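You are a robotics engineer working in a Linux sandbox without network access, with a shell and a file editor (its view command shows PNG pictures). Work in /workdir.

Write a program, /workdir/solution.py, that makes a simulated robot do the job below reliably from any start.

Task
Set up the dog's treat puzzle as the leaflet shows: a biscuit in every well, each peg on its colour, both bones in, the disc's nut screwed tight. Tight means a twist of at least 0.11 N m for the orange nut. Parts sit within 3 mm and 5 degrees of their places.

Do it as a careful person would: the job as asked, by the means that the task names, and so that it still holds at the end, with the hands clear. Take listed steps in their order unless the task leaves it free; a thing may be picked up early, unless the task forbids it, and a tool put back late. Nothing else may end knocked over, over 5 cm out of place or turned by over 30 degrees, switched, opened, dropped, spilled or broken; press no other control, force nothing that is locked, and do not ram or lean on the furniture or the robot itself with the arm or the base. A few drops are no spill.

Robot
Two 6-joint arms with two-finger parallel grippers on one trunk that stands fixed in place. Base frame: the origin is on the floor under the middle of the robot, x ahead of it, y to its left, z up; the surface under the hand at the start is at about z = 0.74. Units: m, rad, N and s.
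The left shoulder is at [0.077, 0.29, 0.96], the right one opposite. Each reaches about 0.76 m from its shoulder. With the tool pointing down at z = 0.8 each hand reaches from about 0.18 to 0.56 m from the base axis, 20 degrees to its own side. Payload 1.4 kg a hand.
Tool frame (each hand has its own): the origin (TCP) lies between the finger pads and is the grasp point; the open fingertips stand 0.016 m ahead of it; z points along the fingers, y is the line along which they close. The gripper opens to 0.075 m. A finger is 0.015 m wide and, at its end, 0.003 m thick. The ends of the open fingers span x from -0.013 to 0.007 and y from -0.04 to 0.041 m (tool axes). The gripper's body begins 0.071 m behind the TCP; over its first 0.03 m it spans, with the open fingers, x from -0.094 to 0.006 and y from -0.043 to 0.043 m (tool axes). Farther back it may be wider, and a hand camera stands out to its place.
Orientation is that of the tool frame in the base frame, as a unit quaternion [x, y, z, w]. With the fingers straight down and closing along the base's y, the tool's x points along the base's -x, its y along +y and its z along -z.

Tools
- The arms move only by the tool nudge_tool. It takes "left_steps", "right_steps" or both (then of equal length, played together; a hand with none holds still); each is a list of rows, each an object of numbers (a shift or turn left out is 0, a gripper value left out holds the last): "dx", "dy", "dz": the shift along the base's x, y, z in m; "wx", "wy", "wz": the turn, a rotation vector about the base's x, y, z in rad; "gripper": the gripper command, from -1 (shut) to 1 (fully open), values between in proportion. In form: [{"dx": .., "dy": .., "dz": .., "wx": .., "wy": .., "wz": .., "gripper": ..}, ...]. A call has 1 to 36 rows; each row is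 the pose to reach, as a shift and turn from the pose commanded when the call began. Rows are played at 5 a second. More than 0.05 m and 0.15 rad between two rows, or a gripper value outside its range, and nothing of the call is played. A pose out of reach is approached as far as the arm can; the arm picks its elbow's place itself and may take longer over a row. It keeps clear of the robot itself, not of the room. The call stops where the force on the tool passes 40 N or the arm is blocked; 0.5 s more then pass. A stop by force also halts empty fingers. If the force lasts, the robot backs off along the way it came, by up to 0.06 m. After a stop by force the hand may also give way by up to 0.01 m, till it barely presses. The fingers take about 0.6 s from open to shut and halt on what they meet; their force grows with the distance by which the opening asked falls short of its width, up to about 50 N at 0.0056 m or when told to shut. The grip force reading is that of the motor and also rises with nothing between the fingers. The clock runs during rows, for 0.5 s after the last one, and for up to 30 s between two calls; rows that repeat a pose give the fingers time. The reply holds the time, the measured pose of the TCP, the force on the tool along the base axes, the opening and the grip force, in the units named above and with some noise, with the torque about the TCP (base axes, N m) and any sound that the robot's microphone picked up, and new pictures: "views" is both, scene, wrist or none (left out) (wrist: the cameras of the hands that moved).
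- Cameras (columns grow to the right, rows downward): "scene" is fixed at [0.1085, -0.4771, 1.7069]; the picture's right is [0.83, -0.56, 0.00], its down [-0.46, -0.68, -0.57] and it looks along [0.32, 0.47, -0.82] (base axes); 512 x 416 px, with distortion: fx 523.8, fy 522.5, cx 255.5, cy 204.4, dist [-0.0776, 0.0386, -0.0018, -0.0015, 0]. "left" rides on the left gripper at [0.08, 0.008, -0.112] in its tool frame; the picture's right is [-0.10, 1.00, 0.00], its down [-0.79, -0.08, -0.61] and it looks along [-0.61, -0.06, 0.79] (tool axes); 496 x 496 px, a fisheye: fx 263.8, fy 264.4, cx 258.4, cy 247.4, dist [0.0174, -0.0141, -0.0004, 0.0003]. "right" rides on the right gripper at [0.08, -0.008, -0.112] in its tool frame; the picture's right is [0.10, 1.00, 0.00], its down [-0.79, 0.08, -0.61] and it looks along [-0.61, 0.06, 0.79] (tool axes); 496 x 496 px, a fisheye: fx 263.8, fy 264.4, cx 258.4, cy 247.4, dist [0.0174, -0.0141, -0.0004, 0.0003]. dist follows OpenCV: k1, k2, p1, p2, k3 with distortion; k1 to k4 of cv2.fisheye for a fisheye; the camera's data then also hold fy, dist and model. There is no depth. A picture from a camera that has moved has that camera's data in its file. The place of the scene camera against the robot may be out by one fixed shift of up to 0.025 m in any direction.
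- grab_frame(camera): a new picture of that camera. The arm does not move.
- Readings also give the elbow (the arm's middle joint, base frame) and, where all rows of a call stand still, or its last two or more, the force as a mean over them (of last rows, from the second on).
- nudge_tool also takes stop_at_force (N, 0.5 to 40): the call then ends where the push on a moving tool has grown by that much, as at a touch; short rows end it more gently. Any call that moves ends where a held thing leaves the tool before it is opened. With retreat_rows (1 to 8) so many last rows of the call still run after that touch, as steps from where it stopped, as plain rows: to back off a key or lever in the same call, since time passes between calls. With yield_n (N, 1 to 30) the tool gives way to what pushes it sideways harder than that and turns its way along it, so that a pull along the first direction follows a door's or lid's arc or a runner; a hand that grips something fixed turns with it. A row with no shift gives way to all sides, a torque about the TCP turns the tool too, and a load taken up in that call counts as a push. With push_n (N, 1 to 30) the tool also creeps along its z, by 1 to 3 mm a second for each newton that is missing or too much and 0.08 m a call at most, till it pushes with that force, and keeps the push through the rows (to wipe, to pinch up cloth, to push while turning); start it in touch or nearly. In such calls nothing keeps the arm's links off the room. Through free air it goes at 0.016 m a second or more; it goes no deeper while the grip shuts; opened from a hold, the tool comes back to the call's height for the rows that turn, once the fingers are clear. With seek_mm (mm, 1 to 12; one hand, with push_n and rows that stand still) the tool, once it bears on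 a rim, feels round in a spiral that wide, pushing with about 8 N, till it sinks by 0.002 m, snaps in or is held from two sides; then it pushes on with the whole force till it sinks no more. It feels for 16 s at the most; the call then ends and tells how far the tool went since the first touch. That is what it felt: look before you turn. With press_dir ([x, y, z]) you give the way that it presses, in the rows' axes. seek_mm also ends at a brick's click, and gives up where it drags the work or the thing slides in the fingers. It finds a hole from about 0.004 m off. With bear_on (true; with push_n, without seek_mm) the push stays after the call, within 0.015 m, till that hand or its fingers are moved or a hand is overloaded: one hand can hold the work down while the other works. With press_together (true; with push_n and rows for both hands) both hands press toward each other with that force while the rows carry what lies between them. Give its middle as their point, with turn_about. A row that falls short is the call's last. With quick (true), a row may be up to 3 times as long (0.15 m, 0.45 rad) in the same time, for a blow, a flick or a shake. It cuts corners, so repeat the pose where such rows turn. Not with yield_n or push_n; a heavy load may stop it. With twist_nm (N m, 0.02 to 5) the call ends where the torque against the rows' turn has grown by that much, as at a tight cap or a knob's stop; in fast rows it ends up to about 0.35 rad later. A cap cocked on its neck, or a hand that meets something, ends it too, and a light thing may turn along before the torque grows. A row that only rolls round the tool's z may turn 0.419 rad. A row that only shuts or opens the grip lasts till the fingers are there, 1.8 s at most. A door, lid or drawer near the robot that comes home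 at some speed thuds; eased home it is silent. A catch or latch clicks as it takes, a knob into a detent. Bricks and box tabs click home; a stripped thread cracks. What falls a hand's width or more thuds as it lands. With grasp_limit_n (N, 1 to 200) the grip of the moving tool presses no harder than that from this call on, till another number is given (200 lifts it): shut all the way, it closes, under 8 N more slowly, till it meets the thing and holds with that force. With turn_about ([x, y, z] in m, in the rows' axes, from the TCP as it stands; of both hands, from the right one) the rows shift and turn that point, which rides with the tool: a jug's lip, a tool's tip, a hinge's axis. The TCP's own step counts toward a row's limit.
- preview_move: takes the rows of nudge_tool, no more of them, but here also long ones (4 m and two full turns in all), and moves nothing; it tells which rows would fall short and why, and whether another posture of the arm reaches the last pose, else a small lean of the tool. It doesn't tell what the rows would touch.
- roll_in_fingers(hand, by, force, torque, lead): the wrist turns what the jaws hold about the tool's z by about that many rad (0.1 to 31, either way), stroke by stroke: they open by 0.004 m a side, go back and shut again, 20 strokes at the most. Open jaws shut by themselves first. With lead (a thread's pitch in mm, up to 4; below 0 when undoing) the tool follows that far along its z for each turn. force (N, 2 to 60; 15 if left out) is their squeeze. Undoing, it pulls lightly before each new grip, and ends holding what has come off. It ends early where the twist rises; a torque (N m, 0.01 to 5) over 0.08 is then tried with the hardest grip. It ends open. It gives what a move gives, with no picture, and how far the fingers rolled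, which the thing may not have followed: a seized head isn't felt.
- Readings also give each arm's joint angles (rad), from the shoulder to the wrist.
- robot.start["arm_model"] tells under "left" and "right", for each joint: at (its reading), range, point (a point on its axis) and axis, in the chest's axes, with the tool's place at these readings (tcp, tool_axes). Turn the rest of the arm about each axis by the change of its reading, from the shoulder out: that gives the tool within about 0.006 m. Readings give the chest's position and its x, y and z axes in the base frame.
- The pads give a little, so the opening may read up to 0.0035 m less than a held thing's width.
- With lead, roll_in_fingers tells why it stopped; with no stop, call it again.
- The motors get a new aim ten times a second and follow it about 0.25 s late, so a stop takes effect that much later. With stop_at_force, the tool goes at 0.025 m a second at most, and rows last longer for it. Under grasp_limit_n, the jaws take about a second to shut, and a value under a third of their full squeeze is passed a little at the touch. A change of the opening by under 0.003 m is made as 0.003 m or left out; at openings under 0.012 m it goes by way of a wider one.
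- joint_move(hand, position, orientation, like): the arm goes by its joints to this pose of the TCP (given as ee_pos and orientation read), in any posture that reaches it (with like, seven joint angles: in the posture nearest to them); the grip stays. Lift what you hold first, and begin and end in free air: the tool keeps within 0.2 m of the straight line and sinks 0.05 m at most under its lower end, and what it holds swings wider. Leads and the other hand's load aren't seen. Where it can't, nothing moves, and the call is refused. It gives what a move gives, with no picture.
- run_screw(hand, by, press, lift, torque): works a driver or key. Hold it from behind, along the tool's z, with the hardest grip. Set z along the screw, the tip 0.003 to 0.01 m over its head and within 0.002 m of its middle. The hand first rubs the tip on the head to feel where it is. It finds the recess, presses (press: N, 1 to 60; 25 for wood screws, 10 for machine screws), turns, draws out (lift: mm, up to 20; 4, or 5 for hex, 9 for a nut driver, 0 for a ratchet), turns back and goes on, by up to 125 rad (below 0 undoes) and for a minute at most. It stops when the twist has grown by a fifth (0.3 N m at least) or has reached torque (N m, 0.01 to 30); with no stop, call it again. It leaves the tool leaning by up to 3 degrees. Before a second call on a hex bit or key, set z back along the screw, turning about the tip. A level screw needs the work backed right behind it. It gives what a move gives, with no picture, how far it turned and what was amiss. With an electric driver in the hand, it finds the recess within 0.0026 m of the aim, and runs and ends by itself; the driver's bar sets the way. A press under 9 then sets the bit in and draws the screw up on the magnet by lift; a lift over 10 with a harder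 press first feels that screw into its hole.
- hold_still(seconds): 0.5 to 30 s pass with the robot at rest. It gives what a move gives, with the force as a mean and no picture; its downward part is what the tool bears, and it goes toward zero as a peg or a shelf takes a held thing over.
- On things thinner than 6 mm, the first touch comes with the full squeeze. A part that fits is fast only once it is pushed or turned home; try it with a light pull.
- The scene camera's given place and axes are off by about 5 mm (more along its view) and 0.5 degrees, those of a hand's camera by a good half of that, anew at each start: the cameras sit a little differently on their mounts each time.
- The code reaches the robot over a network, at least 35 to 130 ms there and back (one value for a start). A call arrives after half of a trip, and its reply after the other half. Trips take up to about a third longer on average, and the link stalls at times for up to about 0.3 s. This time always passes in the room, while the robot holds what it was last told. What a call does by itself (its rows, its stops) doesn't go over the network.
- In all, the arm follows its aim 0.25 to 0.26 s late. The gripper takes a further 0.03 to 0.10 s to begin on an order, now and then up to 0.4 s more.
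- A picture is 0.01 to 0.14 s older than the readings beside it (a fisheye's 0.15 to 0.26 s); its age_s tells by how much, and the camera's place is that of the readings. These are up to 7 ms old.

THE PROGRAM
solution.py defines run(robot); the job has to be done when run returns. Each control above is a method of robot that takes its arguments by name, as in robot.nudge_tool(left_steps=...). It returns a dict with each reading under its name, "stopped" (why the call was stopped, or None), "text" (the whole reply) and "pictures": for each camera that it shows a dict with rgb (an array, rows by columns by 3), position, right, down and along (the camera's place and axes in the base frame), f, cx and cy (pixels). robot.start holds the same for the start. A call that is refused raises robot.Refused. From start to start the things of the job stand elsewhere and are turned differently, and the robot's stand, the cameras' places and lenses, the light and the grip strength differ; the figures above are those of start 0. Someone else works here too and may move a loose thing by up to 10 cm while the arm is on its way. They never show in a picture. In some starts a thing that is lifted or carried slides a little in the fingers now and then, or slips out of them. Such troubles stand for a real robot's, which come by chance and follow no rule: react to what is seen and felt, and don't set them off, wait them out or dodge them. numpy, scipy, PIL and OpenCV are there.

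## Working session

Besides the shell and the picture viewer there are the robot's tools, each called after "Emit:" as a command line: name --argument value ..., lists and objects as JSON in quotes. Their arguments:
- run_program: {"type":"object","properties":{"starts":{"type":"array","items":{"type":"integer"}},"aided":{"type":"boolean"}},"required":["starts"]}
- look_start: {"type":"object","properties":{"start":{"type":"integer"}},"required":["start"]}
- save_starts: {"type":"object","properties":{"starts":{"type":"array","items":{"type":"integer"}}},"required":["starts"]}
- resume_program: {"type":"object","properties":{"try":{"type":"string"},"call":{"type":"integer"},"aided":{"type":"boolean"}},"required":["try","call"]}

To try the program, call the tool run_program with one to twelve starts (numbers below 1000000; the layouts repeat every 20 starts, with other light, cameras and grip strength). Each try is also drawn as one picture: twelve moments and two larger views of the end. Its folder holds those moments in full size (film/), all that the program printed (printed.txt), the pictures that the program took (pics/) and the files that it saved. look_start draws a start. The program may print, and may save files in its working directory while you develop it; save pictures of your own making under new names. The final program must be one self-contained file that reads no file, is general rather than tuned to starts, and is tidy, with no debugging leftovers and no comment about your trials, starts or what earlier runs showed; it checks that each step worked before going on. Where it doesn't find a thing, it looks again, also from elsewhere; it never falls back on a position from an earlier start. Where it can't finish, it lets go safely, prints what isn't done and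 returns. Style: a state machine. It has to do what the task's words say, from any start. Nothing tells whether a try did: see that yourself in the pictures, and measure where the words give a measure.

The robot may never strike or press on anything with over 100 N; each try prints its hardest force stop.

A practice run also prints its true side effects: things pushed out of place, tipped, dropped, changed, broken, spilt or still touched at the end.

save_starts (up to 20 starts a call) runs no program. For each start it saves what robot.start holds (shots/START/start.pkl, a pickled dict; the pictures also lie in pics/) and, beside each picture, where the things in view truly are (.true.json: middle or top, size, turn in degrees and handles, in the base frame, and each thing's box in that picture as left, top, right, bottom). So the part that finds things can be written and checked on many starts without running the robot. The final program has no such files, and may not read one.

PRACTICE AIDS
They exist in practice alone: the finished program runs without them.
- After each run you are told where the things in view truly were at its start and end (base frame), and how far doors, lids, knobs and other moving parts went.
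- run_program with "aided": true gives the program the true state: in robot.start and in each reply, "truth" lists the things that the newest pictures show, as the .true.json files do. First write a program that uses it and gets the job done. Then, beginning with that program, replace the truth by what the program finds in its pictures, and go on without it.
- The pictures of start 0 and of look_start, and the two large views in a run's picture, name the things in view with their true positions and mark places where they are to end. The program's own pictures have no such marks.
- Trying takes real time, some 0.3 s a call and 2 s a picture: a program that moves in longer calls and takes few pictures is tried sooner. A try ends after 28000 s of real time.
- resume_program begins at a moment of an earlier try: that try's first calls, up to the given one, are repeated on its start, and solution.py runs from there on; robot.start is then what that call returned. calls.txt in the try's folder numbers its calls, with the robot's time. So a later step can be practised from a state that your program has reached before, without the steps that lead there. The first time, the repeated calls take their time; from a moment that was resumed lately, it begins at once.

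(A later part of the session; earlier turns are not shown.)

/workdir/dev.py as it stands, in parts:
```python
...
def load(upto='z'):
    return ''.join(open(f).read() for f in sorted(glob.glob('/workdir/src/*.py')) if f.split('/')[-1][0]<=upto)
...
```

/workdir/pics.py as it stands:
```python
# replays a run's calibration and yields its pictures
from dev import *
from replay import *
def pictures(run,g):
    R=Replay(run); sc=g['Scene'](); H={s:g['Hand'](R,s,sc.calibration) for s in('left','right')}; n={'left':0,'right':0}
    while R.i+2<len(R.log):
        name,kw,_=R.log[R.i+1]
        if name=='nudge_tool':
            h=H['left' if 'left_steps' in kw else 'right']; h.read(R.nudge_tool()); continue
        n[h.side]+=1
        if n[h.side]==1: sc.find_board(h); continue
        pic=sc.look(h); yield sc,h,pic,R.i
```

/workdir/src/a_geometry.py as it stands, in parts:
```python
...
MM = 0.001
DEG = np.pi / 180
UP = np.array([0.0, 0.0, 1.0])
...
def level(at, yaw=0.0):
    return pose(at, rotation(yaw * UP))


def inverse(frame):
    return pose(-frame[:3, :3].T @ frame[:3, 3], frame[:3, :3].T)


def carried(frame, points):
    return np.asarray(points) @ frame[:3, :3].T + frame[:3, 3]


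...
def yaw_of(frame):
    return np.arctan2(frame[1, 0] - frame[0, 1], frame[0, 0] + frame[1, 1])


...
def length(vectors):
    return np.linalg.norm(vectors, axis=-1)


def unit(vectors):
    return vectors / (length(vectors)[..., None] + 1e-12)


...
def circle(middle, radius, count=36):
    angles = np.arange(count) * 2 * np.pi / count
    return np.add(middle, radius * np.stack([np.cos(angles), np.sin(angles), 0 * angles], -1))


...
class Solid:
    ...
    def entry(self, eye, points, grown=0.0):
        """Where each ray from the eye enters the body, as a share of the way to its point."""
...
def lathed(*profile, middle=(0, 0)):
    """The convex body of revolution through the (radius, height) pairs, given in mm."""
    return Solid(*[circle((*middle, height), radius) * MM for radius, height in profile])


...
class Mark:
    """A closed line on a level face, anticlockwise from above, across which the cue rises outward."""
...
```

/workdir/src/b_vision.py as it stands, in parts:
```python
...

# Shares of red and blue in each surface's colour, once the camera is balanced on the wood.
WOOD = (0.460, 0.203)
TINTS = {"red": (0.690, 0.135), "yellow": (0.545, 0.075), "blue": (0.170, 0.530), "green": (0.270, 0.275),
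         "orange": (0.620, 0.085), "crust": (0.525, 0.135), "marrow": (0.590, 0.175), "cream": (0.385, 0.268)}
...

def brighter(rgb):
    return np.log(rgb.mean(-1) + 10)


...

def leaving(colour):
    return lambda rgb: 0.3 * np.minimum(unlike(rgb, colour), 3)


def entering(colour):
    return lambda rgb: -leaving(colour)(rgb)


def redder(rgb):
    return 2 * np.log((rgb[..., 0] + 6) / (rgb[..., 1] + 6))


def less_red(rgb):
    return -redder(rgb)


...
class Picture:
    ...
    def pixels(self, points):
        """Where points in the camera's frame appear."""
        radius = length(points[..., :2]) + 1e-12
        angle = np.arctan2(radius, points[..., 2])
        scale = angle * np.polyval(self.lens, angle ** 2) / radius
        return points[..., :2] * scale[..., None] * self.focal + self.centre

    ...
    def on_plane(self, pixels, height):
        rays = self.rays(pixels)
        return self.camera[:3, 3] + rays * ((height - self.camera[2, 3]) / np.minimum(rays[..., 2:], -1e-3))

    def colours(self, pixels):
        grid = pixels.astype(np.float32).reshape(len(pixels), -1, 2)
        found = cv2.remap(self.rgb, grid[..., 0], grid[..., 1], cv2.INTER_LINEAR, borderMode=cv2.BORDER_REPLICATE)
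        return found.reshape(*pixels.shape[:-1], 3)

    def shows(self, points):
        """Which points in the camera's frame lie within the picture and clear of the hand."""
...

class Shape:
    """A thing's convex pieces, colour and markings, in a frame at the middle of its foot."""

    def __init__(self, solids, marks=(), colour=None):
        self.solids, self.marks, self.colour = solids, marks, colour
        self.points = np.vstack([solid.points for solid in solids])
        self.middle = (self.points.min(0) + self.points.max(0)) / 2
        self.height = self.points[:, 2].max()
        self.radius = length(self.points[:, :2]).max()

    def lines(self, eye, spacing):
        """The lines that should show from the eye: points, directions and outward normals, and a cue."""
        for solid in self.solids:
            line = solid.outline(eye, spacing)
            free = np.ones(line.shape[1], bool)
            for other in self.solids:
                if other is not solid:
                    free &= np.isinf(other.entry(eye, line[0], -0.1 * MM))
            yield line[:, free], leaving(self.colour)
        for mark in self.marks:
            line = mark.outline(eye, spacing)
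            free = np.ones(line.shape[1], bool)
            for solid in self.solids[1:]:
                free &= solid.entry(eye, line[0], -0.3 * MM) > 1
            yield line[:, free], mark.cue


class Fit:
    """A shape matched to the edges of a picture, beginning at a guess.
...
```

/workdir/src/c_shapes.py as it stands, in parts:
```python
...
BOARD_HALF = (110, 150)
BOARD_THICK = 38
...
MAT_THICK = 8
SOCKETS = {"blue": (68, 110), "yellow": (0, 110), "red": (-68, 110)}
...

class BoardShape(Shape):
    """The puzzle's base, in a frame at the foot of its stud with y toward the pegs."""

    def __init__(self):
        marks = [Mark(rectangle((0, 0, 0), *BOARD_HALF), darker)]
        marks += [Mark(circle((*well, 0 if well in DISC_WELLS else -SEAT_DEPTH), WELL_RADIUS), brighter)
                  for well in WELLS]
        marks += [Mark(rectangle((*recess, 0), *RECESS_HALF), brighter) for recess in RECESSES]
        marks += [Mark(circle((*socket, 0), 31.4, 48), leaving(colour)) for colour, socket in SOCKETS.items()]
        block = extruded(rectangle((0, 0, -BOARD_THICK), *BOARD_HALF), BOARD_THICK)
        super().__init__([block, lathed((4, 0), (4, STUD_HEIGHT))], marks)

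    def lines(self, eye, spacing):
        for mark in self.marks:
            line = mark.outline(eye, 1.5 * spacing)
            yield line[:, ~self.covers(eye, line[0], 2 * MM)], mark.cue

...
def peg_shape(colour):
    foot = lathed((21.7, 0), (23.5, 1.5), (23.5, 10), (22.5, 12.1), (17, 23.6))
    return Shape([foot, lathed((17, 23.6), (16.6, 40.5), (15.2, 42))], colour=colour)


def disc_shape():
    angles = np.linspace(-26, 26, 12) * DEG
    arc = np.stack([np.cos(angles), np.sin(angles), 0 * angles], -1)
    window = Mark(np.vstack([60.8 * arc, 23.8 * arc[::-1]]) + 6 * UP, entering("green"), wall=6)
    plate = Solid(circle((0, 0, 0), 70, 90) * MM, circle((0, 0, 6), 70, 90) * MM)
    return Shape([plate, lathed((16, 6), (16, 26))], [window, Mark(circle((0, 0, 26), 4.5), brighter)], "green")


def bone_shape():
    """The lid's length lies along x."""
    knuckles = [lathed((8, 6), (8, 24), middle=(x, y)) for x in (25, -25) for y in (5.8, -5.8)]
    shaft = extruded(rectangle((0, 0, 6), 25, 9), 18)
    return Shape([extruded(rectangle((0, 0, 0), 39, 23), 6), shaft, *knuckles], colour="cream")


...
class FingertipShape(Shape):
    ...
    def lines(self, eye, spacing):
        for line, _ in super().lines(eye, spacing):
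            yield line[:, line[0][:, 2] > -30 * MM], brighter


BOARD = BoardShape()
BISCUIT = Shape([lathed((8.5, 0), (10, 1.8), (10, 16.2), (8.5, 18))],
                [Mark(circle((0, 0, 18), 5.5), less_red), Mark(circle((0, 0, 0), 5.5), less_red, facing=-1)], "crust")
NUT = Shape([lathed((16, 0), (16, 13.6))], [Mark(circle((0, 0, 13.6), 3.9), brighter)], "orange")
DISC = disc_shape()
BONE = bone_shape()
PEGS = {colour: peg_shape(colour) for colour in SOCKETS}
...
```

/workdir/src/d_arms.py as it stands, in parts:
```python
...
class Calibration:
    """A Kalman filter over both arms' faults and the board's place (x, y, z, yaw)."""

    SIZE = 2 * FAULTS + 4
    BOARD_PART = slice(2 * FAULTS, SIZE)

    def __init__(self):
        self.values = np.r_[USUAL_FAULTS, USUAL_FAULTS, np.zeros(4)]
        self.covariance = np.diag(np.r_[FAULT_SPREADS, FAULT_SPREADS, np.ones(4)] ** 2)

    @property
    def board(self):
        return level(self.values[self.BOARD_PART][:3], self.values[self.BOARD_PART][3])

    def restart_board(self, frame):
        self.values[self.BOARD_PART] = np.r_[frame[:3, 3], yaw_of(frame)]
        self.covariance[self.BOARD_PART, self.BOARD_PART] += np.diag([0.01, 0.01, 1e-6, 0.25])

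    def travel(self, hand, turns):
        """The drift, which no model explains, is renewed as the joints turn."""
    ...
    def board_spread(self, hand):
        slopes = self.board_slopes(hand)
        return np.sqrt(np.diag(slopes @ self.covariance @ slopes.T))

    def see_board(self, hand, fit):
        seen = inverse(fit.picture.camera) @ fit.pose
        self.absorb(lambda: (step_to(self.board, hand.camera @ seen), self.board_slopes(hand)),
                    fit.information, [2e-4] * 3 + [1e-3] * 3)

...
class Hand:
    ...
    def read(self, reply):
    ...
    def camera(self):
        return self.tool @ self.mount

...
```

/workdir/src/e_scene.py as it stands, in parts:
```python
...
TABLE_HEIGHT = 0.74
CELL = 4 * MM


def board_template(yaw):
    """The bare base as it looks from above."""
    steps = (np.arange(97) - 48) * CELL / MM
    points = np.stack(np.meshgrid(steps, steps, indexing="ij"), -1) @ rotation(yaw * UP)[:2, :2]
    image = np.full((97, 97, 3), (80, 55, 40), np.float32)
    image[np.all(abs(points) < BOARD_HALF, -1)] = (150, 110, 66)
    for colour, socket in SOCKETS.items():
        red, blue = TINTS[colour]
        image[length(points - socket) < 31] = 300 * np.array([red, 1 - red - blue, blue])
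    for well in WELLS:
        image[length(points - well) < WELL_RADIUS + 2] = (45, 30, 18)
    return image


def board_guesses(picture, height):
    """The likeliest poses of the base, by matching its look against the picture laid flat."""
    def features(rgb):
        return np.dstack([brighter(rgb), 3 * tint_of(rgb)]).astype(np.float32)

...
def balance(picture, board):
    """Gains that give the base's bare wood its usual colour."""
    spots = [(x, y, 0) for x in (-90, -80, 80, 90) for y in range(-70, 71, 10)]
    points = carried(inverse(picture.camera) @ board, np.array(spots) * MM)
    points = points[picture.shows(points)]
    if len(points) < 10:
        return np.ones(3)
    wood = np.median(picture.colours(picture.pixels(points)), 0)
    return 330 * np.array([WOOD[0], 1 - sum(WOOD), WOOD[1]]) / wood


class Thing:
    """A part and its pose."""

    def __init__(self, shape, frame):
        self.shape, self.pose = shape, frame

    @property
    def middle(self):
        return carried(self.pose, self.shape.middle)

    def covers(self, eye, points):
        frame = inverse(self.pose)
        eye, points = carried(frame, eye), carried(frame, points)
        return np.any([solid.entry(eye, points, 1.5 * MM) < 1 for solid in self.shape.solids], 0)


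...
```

View /workdir/tmp/m.png

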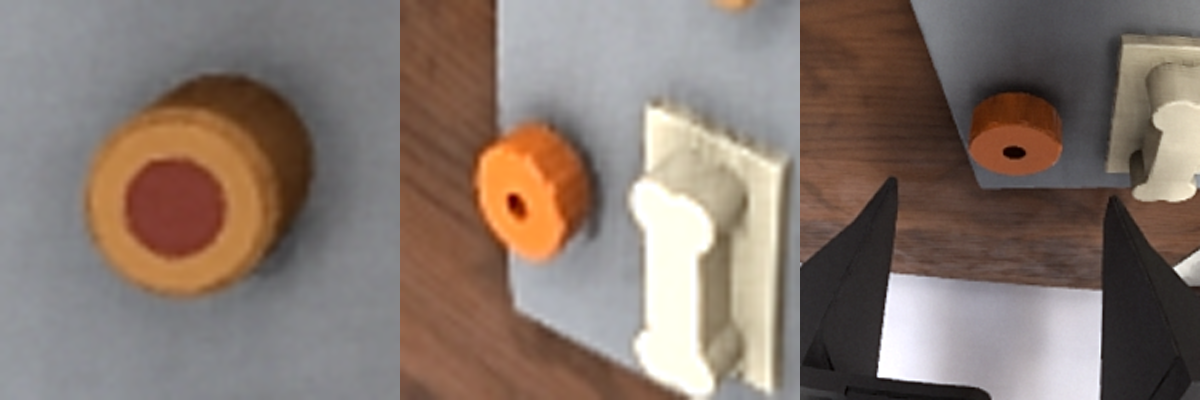

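```bash
cd /workdir && python3 - <<'EOF'
s=open('src/b_vision.py').read()
a=s.index('# Shares of red'); b=s.index('def brighter')
s=s[:a]+'''WOOD = np.array([152.0, 111.0, 67.0])

# Each surface's log(red / green) and log(green / blue), and how far they stray, with the camera balanced on the wood.
COLOURS = {"red": (1.08, 0.15, 0.28, 0.22), "yellow": (0.28, 1.3, 0.17, 0.55), "blue": (-0.43, -0.47, 0.25, 0.25),
           "green": (-0.46, 0.48, 0.25, 0.25), "orange": (0.64, 0.85, 0.17, 0.3), "crust": (0.38, 0.58, 0.15, 0.17),
           "marrow": (0.7, 0.22, 0.15, 0.18), "cream": (0.06, 0.15, 0.09, 0.09)}


def tint_of(rgb):
    return np.log((rgb[..., :2] + 6) / (rgb[..., 1:] + 6))


def unlike(rgb, *colours):
    """How far pixels are from the nearest of these colours; 1 is the edge of what may still be it."""
    tint = tint_of(rgb)
    return np.min([length((tint - COLOURS[colour][:2]) / COLOURS[colour][2:]) for colour in colours], 0)


'''+s[b:]
s=s.replace('''def leaving(colour):
    return lambda rgb: 0.3 * np.minimum(unlike(rgb, colour), 3)


def entering(colour):
    return lambda rgb: -leaving(colour)(rgb)


def redder(rgb):
    return 2 * np.log((rgb[..., 0] + 6) / (rgb[..., 1] + 6))


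def less_red(rgb):
    return -redder(rgb)
''','''def leaving(colour):
    return lambda rgb: 0.3 * np.minimum(unlike(rgb, colour), 3)


def entering(colour):
    return lambda rgb: -leaving(colour)(rgb)


def less_red(rgb):
    return tint_of(rgb) @ [-1, 1]
''')
a=s.index('class Shape:'); b=s.index('    def lines(self, eye')
s=s[:a]+'''class Shape:
    """A thing's convex pieces, colours and markings, in a frame at the middle of its foot.

    The period is the turn about z after which it looks the same; zero for a round thing.
    """

    def __init__(self, solids, marks=(), name="", colours=(), period=0.0):
        self.solids, self.marks, self.name, self.colours, self.period = solids, marks, name, colours, period
        self.points = np.vstack([solid.points for solid in solids])
        self.middle = (self.points.min(0) + self.points.max(0)) / 2
        self.height = self.points[:, 2].max()
        self.radius = length(self.points[:, :2]).max()
        self.extent = length(self.points - self.middle).max()

'''+s[b:]
s=s.replace("leaving(self.colour)","leaving(self.colours[0])")
open('src/b_vision.py','w').write(s)
s=open('src/c_shapes.py').read()
s=s.replace('(15.2, 42))], colour=colour)','(15.2, 42))], [], colour + " peg", [colour])')
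s=s.replace('''    return Shape([plate, lathed((16, 6), (16, 26))], [window, Mark(circle((0, 0, 26), 4.5), brighter)], "green")''','''    hole = Mark(circle((0, 0, 26), 4.5), brighter)
    return Shape([plate, lathed((16, 6), (16, 26))], [window, hole], "disc", ["green"], 2 * np.pi)''')
s=s.replace('shaft, *knuckles], colour="cream")','shaft, *knuckles], [], "bone", ["cream"], np.pi)')
s=s.replace('facing=-1)], "crust")','facing=-1)],\n                "biscuit", ["crust", "marrow"])').replace('brighter)], "orange")','brighter)], "nut", ["orange"])')
s=s.replace('entering("green"), wall=6','entering("green"), wall=6').replace("leaving(colour)) for colour, socket","entering_wood) for colour, socket")
s=s.replace('''class BoardShape(Shape):''','''def entering_wood(rgb):
    return -np.minimum(length(tint_of(rgb) - tint_of(WOOD)), 0.6)


class BoardShape(Shape):''').replace("entering_wood) for colour, socket in SOCKETS.items()]","entering_wood) for socket in SOCKETS.values()]")
open('src/c_shapes.py','w').write(s)
s=open('src/e_scene.py').read()
s=s.replace("= (150, 110, 66)","= WOOD").replace('''        red, blue = TINTS[colour]
        image[length(points - socket) < 31] = 300 * np.array([red, 1 - red - blue, blue])
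''','''        redness, yellowness = COLOURS[colour][:2]
        image[length(points - socket) < 31] = 80 * np.exp([redness, 0, -yellowness])
''').replace("3 * tint_of(rgb)]","0.8 * tint_of(rgb)]")
s=s.replace('''    wood = np.median(picture.colours(picture.pixels(points)), 0)
    return 330 * np.array([WOOD[0], 1 - sum(WOOD), WOOD[1]]) / wood''','''    return WOOD / np.median(picture.colours(picture.pixels(points)), 0)''')
s=s[:s.index('class Thing:')]+'''def blobs(picture, colour, area):
    """The middles of the patches of a colour that could be about this many square metres of the table."""
    smooth = cv2.GaussianBlur(picture.rgb, (0, 0), 0.8)
    mask = (unlike(smooth, colour) < 1) & (smooth.mean(-1) > (70 if colour == "cream" else 20))
    mask = cv2.morphologyEx(mask.astype(np.uint8), cv2.MORPH_OPEN, np.ones((3, 3), np.uint8))
    _, _, stats, middles = cv2.connectedComponentsWithStats(mask)
    distances = length(picture.on_plane(middles, TABLE_HEIGHT) - picture.camera[:3, 3])
    sizes = stats[:, cv2.CC_STAT_AREA] * (distances / picture.focal[0]) ** 2 / area
    return middles[(sizes > 0.15) & (sizes < 3) & (distances < 0.45) & (np.arange(len(sizes)) > 0)]


class Thing:
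    """A part, which lies about or rides on a hand or on the base."""

    def __init__(self, shape, frame):
        self.shape, self.carrier, self.local = shape, None, frame

    @property
    def pose(self):
        return self.local if self.carrier is None else self.carrier.frame @ self.local

    @property
    def middle(self):
        return carried(self.pose, self.shape.middle)

    def put(self, frame, carrier):
        self.carrier, self.local = carrier, frame if carrier is None else inverse(carrier.frame) @ frame

    def covers(self, eye, points):
        frame = inverse(self.pose)
        eye, points = carried(frame, eye), carried(frame, points)
        near = length(np.cross(unit(points - eye), self.shape.middle - eye)) < self.shape.extent + 2 * MM
        if near.any():
            near[near] = np.any([solid.entry(eye, points[near], 1.5 * MM) < 1 for solid in self.shape.solids], 0)
        return near


class Scene:
    """What the cameras have found: the base, and the parts about it, on it and in the hands."""

    def __init__(self):
        self.calibration = Calibration()
        self.things = []

    @property
    def frame(self):
        return self.calibration.board

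    @property
    def table(self):
        return self.frame[2, 3] - BOARD_THICK * MM

    def place(self, x, y, z):
        """The pose of a place on the base, given in mm."""
        return self.frame @ pose(np.array([x, y, z]) * MM)

    def on_board(self, point, margin=0.0):
        return bool(np.all(abs(carried(inverse(self.frame), point)[:2]) < np.multiply(BOARD_HALF, MM) + margin))

    def loose(self, name=None):
        return [thing for thing in self.things if thing.carrier is None and name in (None, thing.shape.name)]

    def hidden(self, but=None, board=True):
        """A test for the points that the base and the things, but one, hide from an eye."""
        def covered(eye, points):
            frame = inverse(self.frame)
            found = board & BOARD.covers(carried(frame, eye), carried(frame, points))
            for thing in self.things:
                if thing is not but:
                    found |= thing.covers(eye, points)
            return found
        return covered

    # ---- the base

    def look(self, hand):
        """A new picture. If the base shows in it, that corrects the hand's calibration."""
        picture = hand.picture()
        spread = 3 * self.calibration.board_spread(hand) + ([2 * MM] * 3 + [0.5 * DEG] * 3)
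        for reaches, slack in (((6, 4, 2), 1), ((20, 16, 12, 8, 5, 3, 2), 3)):
            fit = Fit(picture, BOARD, self.frame, slack * spread, reaches, self.hidden(board=False))
            picture.board_fit = fit
            if fit.count > 60 and fit.share > 0.65:
                self.calibration.see_board(hand, fit)
                picture.camera = hand.camera
                break
        return picture

    def find_board(self, hand):
        picture = hand.picture()
        fits = [Fit(picture, BOARD, guess, [20 * MM] * 3 + [5 * DEG] * 3, (20, 14, 10, 6, 3, 2), self.hidden(board=False))
                for guess in board_guesses(picture, TABLE_HEIGHT + BOARD_THICK * MM)]
        fit = max(fits, key=lambda fit: fit.count * fit.share)
        if fit.count < 120 or fit.share < 0.75:
            return False
        self.calibration.restart_board(level(np.r_[fit.pose[:2, 3], TABLE_HEIGHT + BOARD_THICK * MM], yaw_of(fit.pose)))
        self.calibration.see_board(hand, fit)
        hand.gains = hand.gains * balance(picture, fit.pose)
        return True

    # ---- the parts

    def match(self, picture, shape, guess, spread, reaches, but=None):
        """The shape's fit near a guess, if its outline and colour bear it out."""
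        fit = Fit(picture, shape, guess, spread, reaches, self.hidden(but))
        if fit.count < 14 or fit.share < 0.65:
            return None
        inner = carried(inverse(picture.camera) @ fit.pose, 0.8 * fit.points + 0.2 * shape.middle)
        inner = inner[picture.shows(inner)]
        if not len(inner) or np.mean(unlike(picture.colours(picture.pixels(inner)), *shape.colours) < 1.6) < 0.6:
            return None
        return fit

    def in_view(self, picture, thing):
        points = carried(thing.pose, thing.shape.points[::5])
        clear = picture.shows(carried(inverse(picture.camera), points))
        clear &= ~self.hidden(thing)(picture.camera[:3, 3], points)
        return clear.mean() > 0.7 and length(thing.middle - picture.camera[:3, 3]) < 0.4

    def refit(self, picture, thing, shift=6 * MM, rise=2.5 * MM, lean=0.5 * DEG):
        """Measures a known thing anew. Returns whether it was there."""
        for reaches in ((4, 3, 2), (10, 7, 5, 3, 2)):
            spread = [shift, shift, rise, lean, lean, 10 * DEG if thing.shape.period else lean]
            fit = self.match(picture, thing.shape, thing.pose, spread, reaches, thing)
            thing.fit = fit
            if fit:
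                thing.put(fit.pose, thing.carrier)
                return True
        return False

    def take_stock(self, picture):
        """Brings the list of loose things up to date with a picture."""
        for thing in self.loose():
            if self.in_view(picture, thing) and not self.refit(picture, thing):
                self.things.remove(thing)
        for shape, colour, area in SOUGHT:
            for pixel in blobs(picture, colour, area * MM ** 2):
                thing = self.recognise(picture, shape, pixel, colour)
                if thing:
                    self.things.append(thing)

    def recognise(self, picture, shape, pixel, colour):
        """The new thing that a patch of colour belongs to, if any."""
        height = shape.height * (1 if colour == "marrow" else 0.6)
        foot = picture.on_plane(pixel, self.frame[2, 3] + height) - height * UP
        if not self.on_board(foot):
            foot = picture.on_plane(pixel, self.table + MAT_THICK * MM / 2 + height) - height * UP
        eye = picture.camera[:3, 3]
        if not picture.shows(carried(inverse(picture.camera), [foot + height * UP]))[0]:
            return None
        if self.hidden()(eye, foot[None] + height * UP)[0] or self.is_known(shape, foot):
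            return None
        spread = [15 * MM, 15 * MM, 4 * MM, 0.5 * DEG, 0.5 * DEG, 20 * DEG if shape.period else 0.5 * DEG]
        reach = np.clip(0.5 * shape.radius * picture.focal[0] / length(foot - eye), 4, 12)
        fits = [self.match(picture, shape, level(foot, yaw), spread, (reach, reach, max(reach / 2, 3), 2))
                for yaw in np.arange(0, shape.period or 1 * DEG, 20 * DEG)]
        fit = max(filter(None, fits), key=lambda fit: fit.count * fit.share, default=None)
        if fit and fit.share > 0.75 and not self.is_known(shape, fit.pose[:3, 3]):
            return Thing(shape, fit.pose)
        return None

    def is_known(self, shape, foot):
        return any(thing.shape.name == shape.name and length(thing.pose[:3, 3] - foot) < 1.2 * shape.radius
                   for thing in self.things)
'''
s=s.replace("CELL = 4 * MM\n","""CELL = 4 * MM

# The parts, each with a colour that gives it away and the area of that colour in square mm.
SOUGHT = [(DISC, "green", 14000), *[(peg, colour, 1900) for colour, peg in PEGS.items()], (BONE, "cream", 3600),
          (NUT, "orange", 900), (BISCUIT, "marrow", 95), (BISCUIT, "crust", 350)]
""")
open('src/e_scene.py','w').write(s)
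s=open('src/d_arms.py').read()
s=s.replace('''    @property
    def mount(self):''','''    frame = tool

    @property
    def mount(self):''')
open('src/d_arms.py','w').write(s)
EOF
cat > t15.py <<'EOF'
from pics import *
exec(load('e'))
import json,time,collections
run=sys.argv[1]; st=run.split('start')[1]
T=json.load(open(f'shots/{st}/pics/000_scene.true.json'))['things']
for sc,h,p,i in pictures(run,globals()):
    t=time.time(); sc.take_stock(p); W=level((0.53,0.085,0.778))@inverse(sc.frame); out=[]
    for th in sc.things:
        P=W@th.pose; d=min((length(P[:2,3]-x['centre'][:2]),x['name']) for x in T if th.shape.name in x['name'] or th.shape.name=='nut')
        if d[0]>0.005 and not(th.shape.name=='nut' and P[0,3]>0.64 and P[1,3]<-0.26): out.append((th.shape.name,P[:3,3].round(3).tolist()))
    print(i,h.side,round(p.board_fit.share,2),round(time.time()-t,1),dict(collections.Counter(x.shape.name for x in sc.things)),out)
for th in sc.things:
    if th.shape.period or th.shape is NUT: P=W@th.pose; print(th.shape.name,P[:3,3],yaw_of(P)/DEG)
EOF
python3 t15.py 008_start15 | cut -c1-250
```

```text
6 left 0.93 0.4 {} []
9 left 0.97 0.8 {'disc': 1, 'blue peg': 1} []
12 left 0.98 1.0 {'disc': 1, 'blue peg': 1, 'bone': 2, 'biscuit': 5} [('bone', [0.638, -0.155, 0.746]), ('bone', [0.659, -0.231, 0.744]), ('biscuit', [0.509, -0.255, 0.743]), ('biscuit', [0.548, -0.188, 0.745]), ('biscuit', [0.562, -0.244, 0.744]), (
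15 left 0.98 0.3 {'disc': 1, 'blue peg': 1, 'bone': 2, 'biscuit': 6} [('bone', [0.639, -0.155, 0.745]), ('bone', [0.66, -0.231, 0.743]), ('biscuit', [0.495, -0.198, 0.744]), ('biscuit', [0.51, -0.255, 0.742]), ('biscuit', [0.549, -0.188, 0.744]), ('b
18 left 0.84 0.3 {'disc': 1, 'blue peg': 1, 'bone': 2, 'biscuit': 6} [('bone', [0.659, -0.232, 0.74]), ('biscuit', [0.494, -0.199, 0.741]), ('biscuit', [0.509, -0.256, 0.739]), ('biscuit', [0.547, -0.189, 0.74]), ('biscuit', [0.561, -0.245, 0.74]), (
21 left 0.95 0.5 {'disc': 1, 'blue peg': 1, 'bone': 2, 'biscuit': 6} [('disc', [0.606, 0.409, 0.747]), ('bone', [0.66, -0.231, 0.74]), ('biscuit', [0.495, -0.198, 0.741]), ('biscuit', [0.51, -0.256, 0.739]), ('biscuit', [0.548, -0.189, 0.74]), ('bisc
24 left 0.89 0.8 {'disc': 1, 'blue peg': 1, 'bone': 2, 'biscuit': 6} [('disc', [0.605, 0.409, 0.746]), ('bone', [0.639, -0.155, 0.741]), ('bone', [0.661, -0.231, 0.739]), ('biscuit', [0.495, -0.204, 0.744]), ('biscuit', [0.511, -0.256, 0.738]), ('bis
27 left 0.96 0.4 {'disc': 1, 'blue peg': 1, 'bone': 2, 'biscuit': 6, 'yellow peg': 1, 'red peg': 1} [('bone', [0.64, -0.155, 0.742]), ('bone', [0.662, -0.232, 0.74]), ('biscuit', [0.496, -0.205, 0.745]), ('biscuit', [0.512, -0.256, 0.739]), ('biscuit
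30 left 0.98 0.3 {'disc': 1, 'blue peg': 1, 'bone': 2, 'biscuit': 6, 'yellow peg': 1, 'red peg': 1} [('bone', [0.64, -0.155, 0.744]), ('bone', [0.662, -0.231, 0.742]), ('biscuit', [0.496, -0.204, 0.746]), ('biscuit', [0.512, -0.256, 0.74]), ('biscuit
33 left 0.0 0.2 {'disc': 1, 'blue peg': 1, 'bone': 2, 'biscuit': 6, 'yellow peg': 1, 'red peg': 1} [('bone', [0.64, -0.155, 0.744]), ('bone', [0.662, -0.231, 0.742]), ('biscuit', [0.496, -0.204, 0.746]), ('biscuit', [0.512, -0.256, 0.74]), ('biscuit'
36 left 0.94 0.3 {'disc': 1, 'blue peg': 1, 'bone': 2, 'biscuit': 6, 'yellow peg': 1, 'red peg': 1} [('bone', [0.64, -0.155, 0.744]), ('bone', [0.662, -0.231, 0.742]), ('biscuit', [0.496, -0.204, 0.746]), ('biscuit', [0.512, -0.256, 0.741]), ('biscui
39 left 0.98 0.2 {'disc': 1, 'blue peg': 1, 'bone': 2, 'biscuit': 6, 'yellow peg': 1, 'red peg': 1} [('bone', [0.64, -0.155, 0.744]), ('bone', [0.662, -0.231, 0.742]), ('biscuit', [0.497, -0.204, 0.746]), ('biscuit', [0.512, -0.256, 0.741]), ('biscui
42 left 0.99 0.4 {'disc': 1, 'blue peg': 1, 'bone': 2, 'biscuit': 6, 'yellow peg': 1, 'red peg': 1} [('bone', [0.641, -0.155, 0.744]), ('bone', [0.663, -0.231, 0.742]), ('biscuit', [0.497, -0.204, 0.747]), ('biscuit', [0.513, -0.256, 0.741]), ('biscu
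45 left 0.96 0.4 {'disc': 1, 'blue peg': 1, 'bone': 2, 'biscuit': 6, 'yellow peg': 1, 'red peg': 1} [('bone', [0.641, -0.155, 0.744]), ('bone', [0.663, -0.231, 0.742]), ('biscuit', [0.497, -0.204, 0.747]), ('biscuit', [0.513, -0.256, 0.741]), ('biscu
53 right 0.96 0.3 {'disc': 1, 'blue peg': 1, 'bone': 2, 'biscuit': 6, 'yellow peg': 1, 'red peg': 1} [('disc', [0.606, 0.412, 0.75]), ('bone', [0.642, -0.155, 0.743]), ('bone', [0.667, -0.227, 0.744]), ('biscuit', [0.501, -0.202, 0.749]), ('biscuit',
56 right 0.96 0.3 {'disc': 1, 'blue peg': 1, 'bone': 2, 'biscuit': 6, 'yellow peg': 1, 'red peg': 1} [('bone', [0.64, -0.151, 0.743]), ('bone', [0.665, -0.228, 0.744]), ('biscuit', [0.499, -0.202, 0.749]), ('biscuit', [0.515, -0.253, 0.743]), ('biscu
59 right 0.84 0.4 {'disc': 1, 'blue peg': 1, 'bone': 2, 'biscuit': 6, 'yellow peg': 1, 'red peg': 1} [('bone', [0.643, -0.159, 0.745]), ('bone', [0.666, -0.228, 0.744]), ('biscuit', [0.5, -0.201, 0.749]), ('biscuit', [0.515, -0.253, 0.743]), ('biscui
62 right 0.98 0.3 {'disc': 1, 'blue peg': 1, 'bone': 2, 'biscuit': 6, 'yellow peg': 1, 'red peg': 1} [('bone', [0.642, -0.16, 0.745]), ('bone', [0.665, -0.228, 0.744]), ('biscuit', [0.499, -0.202, 0.749]), ('biscuit', [0.515, -0.253, 0.743]), ('biscu
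65 right 0.82 0.3 {'disc': 1, 'blue peg': 1, 'bone': 2, 'biscuit': 6, 'yellow peg': 1, 'red peg': 1} [('bone', [0.644, -0.156, 0.743]), ('bone', [0.665, -0.229, 0.744]), ('biscuit', [0.515, -0.254, 0.743]), ('biscuit', [0.567, -0.243, 0.745]), ('bisc
68 right 0.97 0.8 {'disc': 1, 'blue peg': 1, 'bone': 2, 'biscuit': 6, 'yellow peg': 1, 'red peg': 1} [('bone', [0.642, -0.153, 0.742]), ('bone', [0.665, -0.229, 0.744]), ('biscuit', [0.515, -0.254, 0.743]), ('biscuit', [0.567, -0.243, 0.745]), ('bisc
71 right 0.97 0.3 {'disc': 1, 'blue peg': 1, 'bone': 2, 'biscuit': 6, 'yellow peg': 1, 'red peg': 1} [('bone', [0.642, -0.153, 0.741]), ('bone', [0.665, -0.229, 0.744]), ('biscuit', [0.515, -0.254, 0.743]), ('biscuit', [0.568, -0.243, 0.745]), ('bisc
74 right 1.0 0.3 {'disc': 1, 'blue peg': 1, 'bone': 2, 'biscuit': 9, 'yellow peg': 1, 'red peg': 1} [('bone', [0.643, -0.153, 0.741]), ('bone', [0.665, -0.229, 0.744]), ('biscuit', [0.582, -0.298, 0.745])]
77 right 0.86 0.4 {'disc': 1, 'blue peg': 1, 'bone': 2, 'biscuit': 9, 'yellow peg': 1, 'red peg': 1} [('bone', [0.64, -0.15, 0.743]), ('bone', [0.659, -0.224, 0.743]), ('biscuit', [0.584, -0.297, 0.745])]
80 right 0.0 0.3 {'disc': 1, 'blue peg': 1, 'bone': 2, 'biscuit': 9, 'yellow peg': 1, 'red peg': 1} [('bone', [0.64, -0.15, 0.743]), ('bone', [0.659, -0.224, 0.743]), ('biscuit', [0.509, -0.244, 0.742])]
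83 right 0.8 0.3 {'disc': 1, 'blue peg': 1, 'bone': 2, 'biscuit': 9, 'yellow peg': 1, 'red peg': 1} [('bone', [0.639, -0.149, 0.743]), ('bone', [0.659, -0.223, 0.743]), ('biscuit', [0.509, -0.244, 0.742])]
86 right 0.78 0.2 {'disc': 1, 'blue peg': 1, 'bone': 2, 'biscuit': 9, 'yellow peg': 1, 'red peg': 1} [('bone', [0.639, -0.149, 0.743]), ('bone', [0.659, -0.223, 0.743]), ('biscuit', [0.509, -0.244, 0.742])]
89 right 0.96 0.3 {'disc': 1, 'blue peg': 1, 'bone': 2, 'biscuit': 9, 'yellow peg': 1, 'red peg': 1} [('bone', [0.639, -0.15, 0.743]), ('bone', [0.659, -0.224, 0.743])]
92 right 0.92 0.4 {'disc': 1, 'blue peg': 1, 'bone': 2, 'biscuit': 9, 'yellow peg': 1, 'red peg': 1, 'nut': 1} [('bone', [0.659, -0.224, 0.743])]
95 right 0.96 0.3 {'disc': 1, 'blue peg': 1, 'bone': 2, 'biscuit': 9, 'yellow peg': 1, 'red peg': 1, 'nut': 1} [('bone', [0.659, -0.224, 0.743])]
98 right 0.93 0.6 {'disc': 1, 'blue peg': 1, 'bone': 2, 'biscuit': 9, 'yellow peg': 1, 'red peg': 1, 'nut': 1} []
101 right 1.0 0.5 {'disc': 1, 'blue peg': 1, 'bone': 3, 'biscuit': 9, 'yellow peg': 1, 'red peg': 1, 'nut': 1} [('bone', [0.822, -0.045, 0.748])]
104 right 0.0 0.3 {'disc': 1, 'blue peg': 1, 'bone': 2, 'biscuit': 9, 'yellow peg': 1, 'red peg': 1, 'nut': 1} []
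disc [0.61  0.411 0.75 ] -136.62063049620266
bone [ 0.635 -0.15   0.748] 13.583390019881989
bone [ 0.654 -0.223  0.747] 13.10903644782015
nut [ 0.659 -0.284  0.76 ] 0.12642484979304947
```

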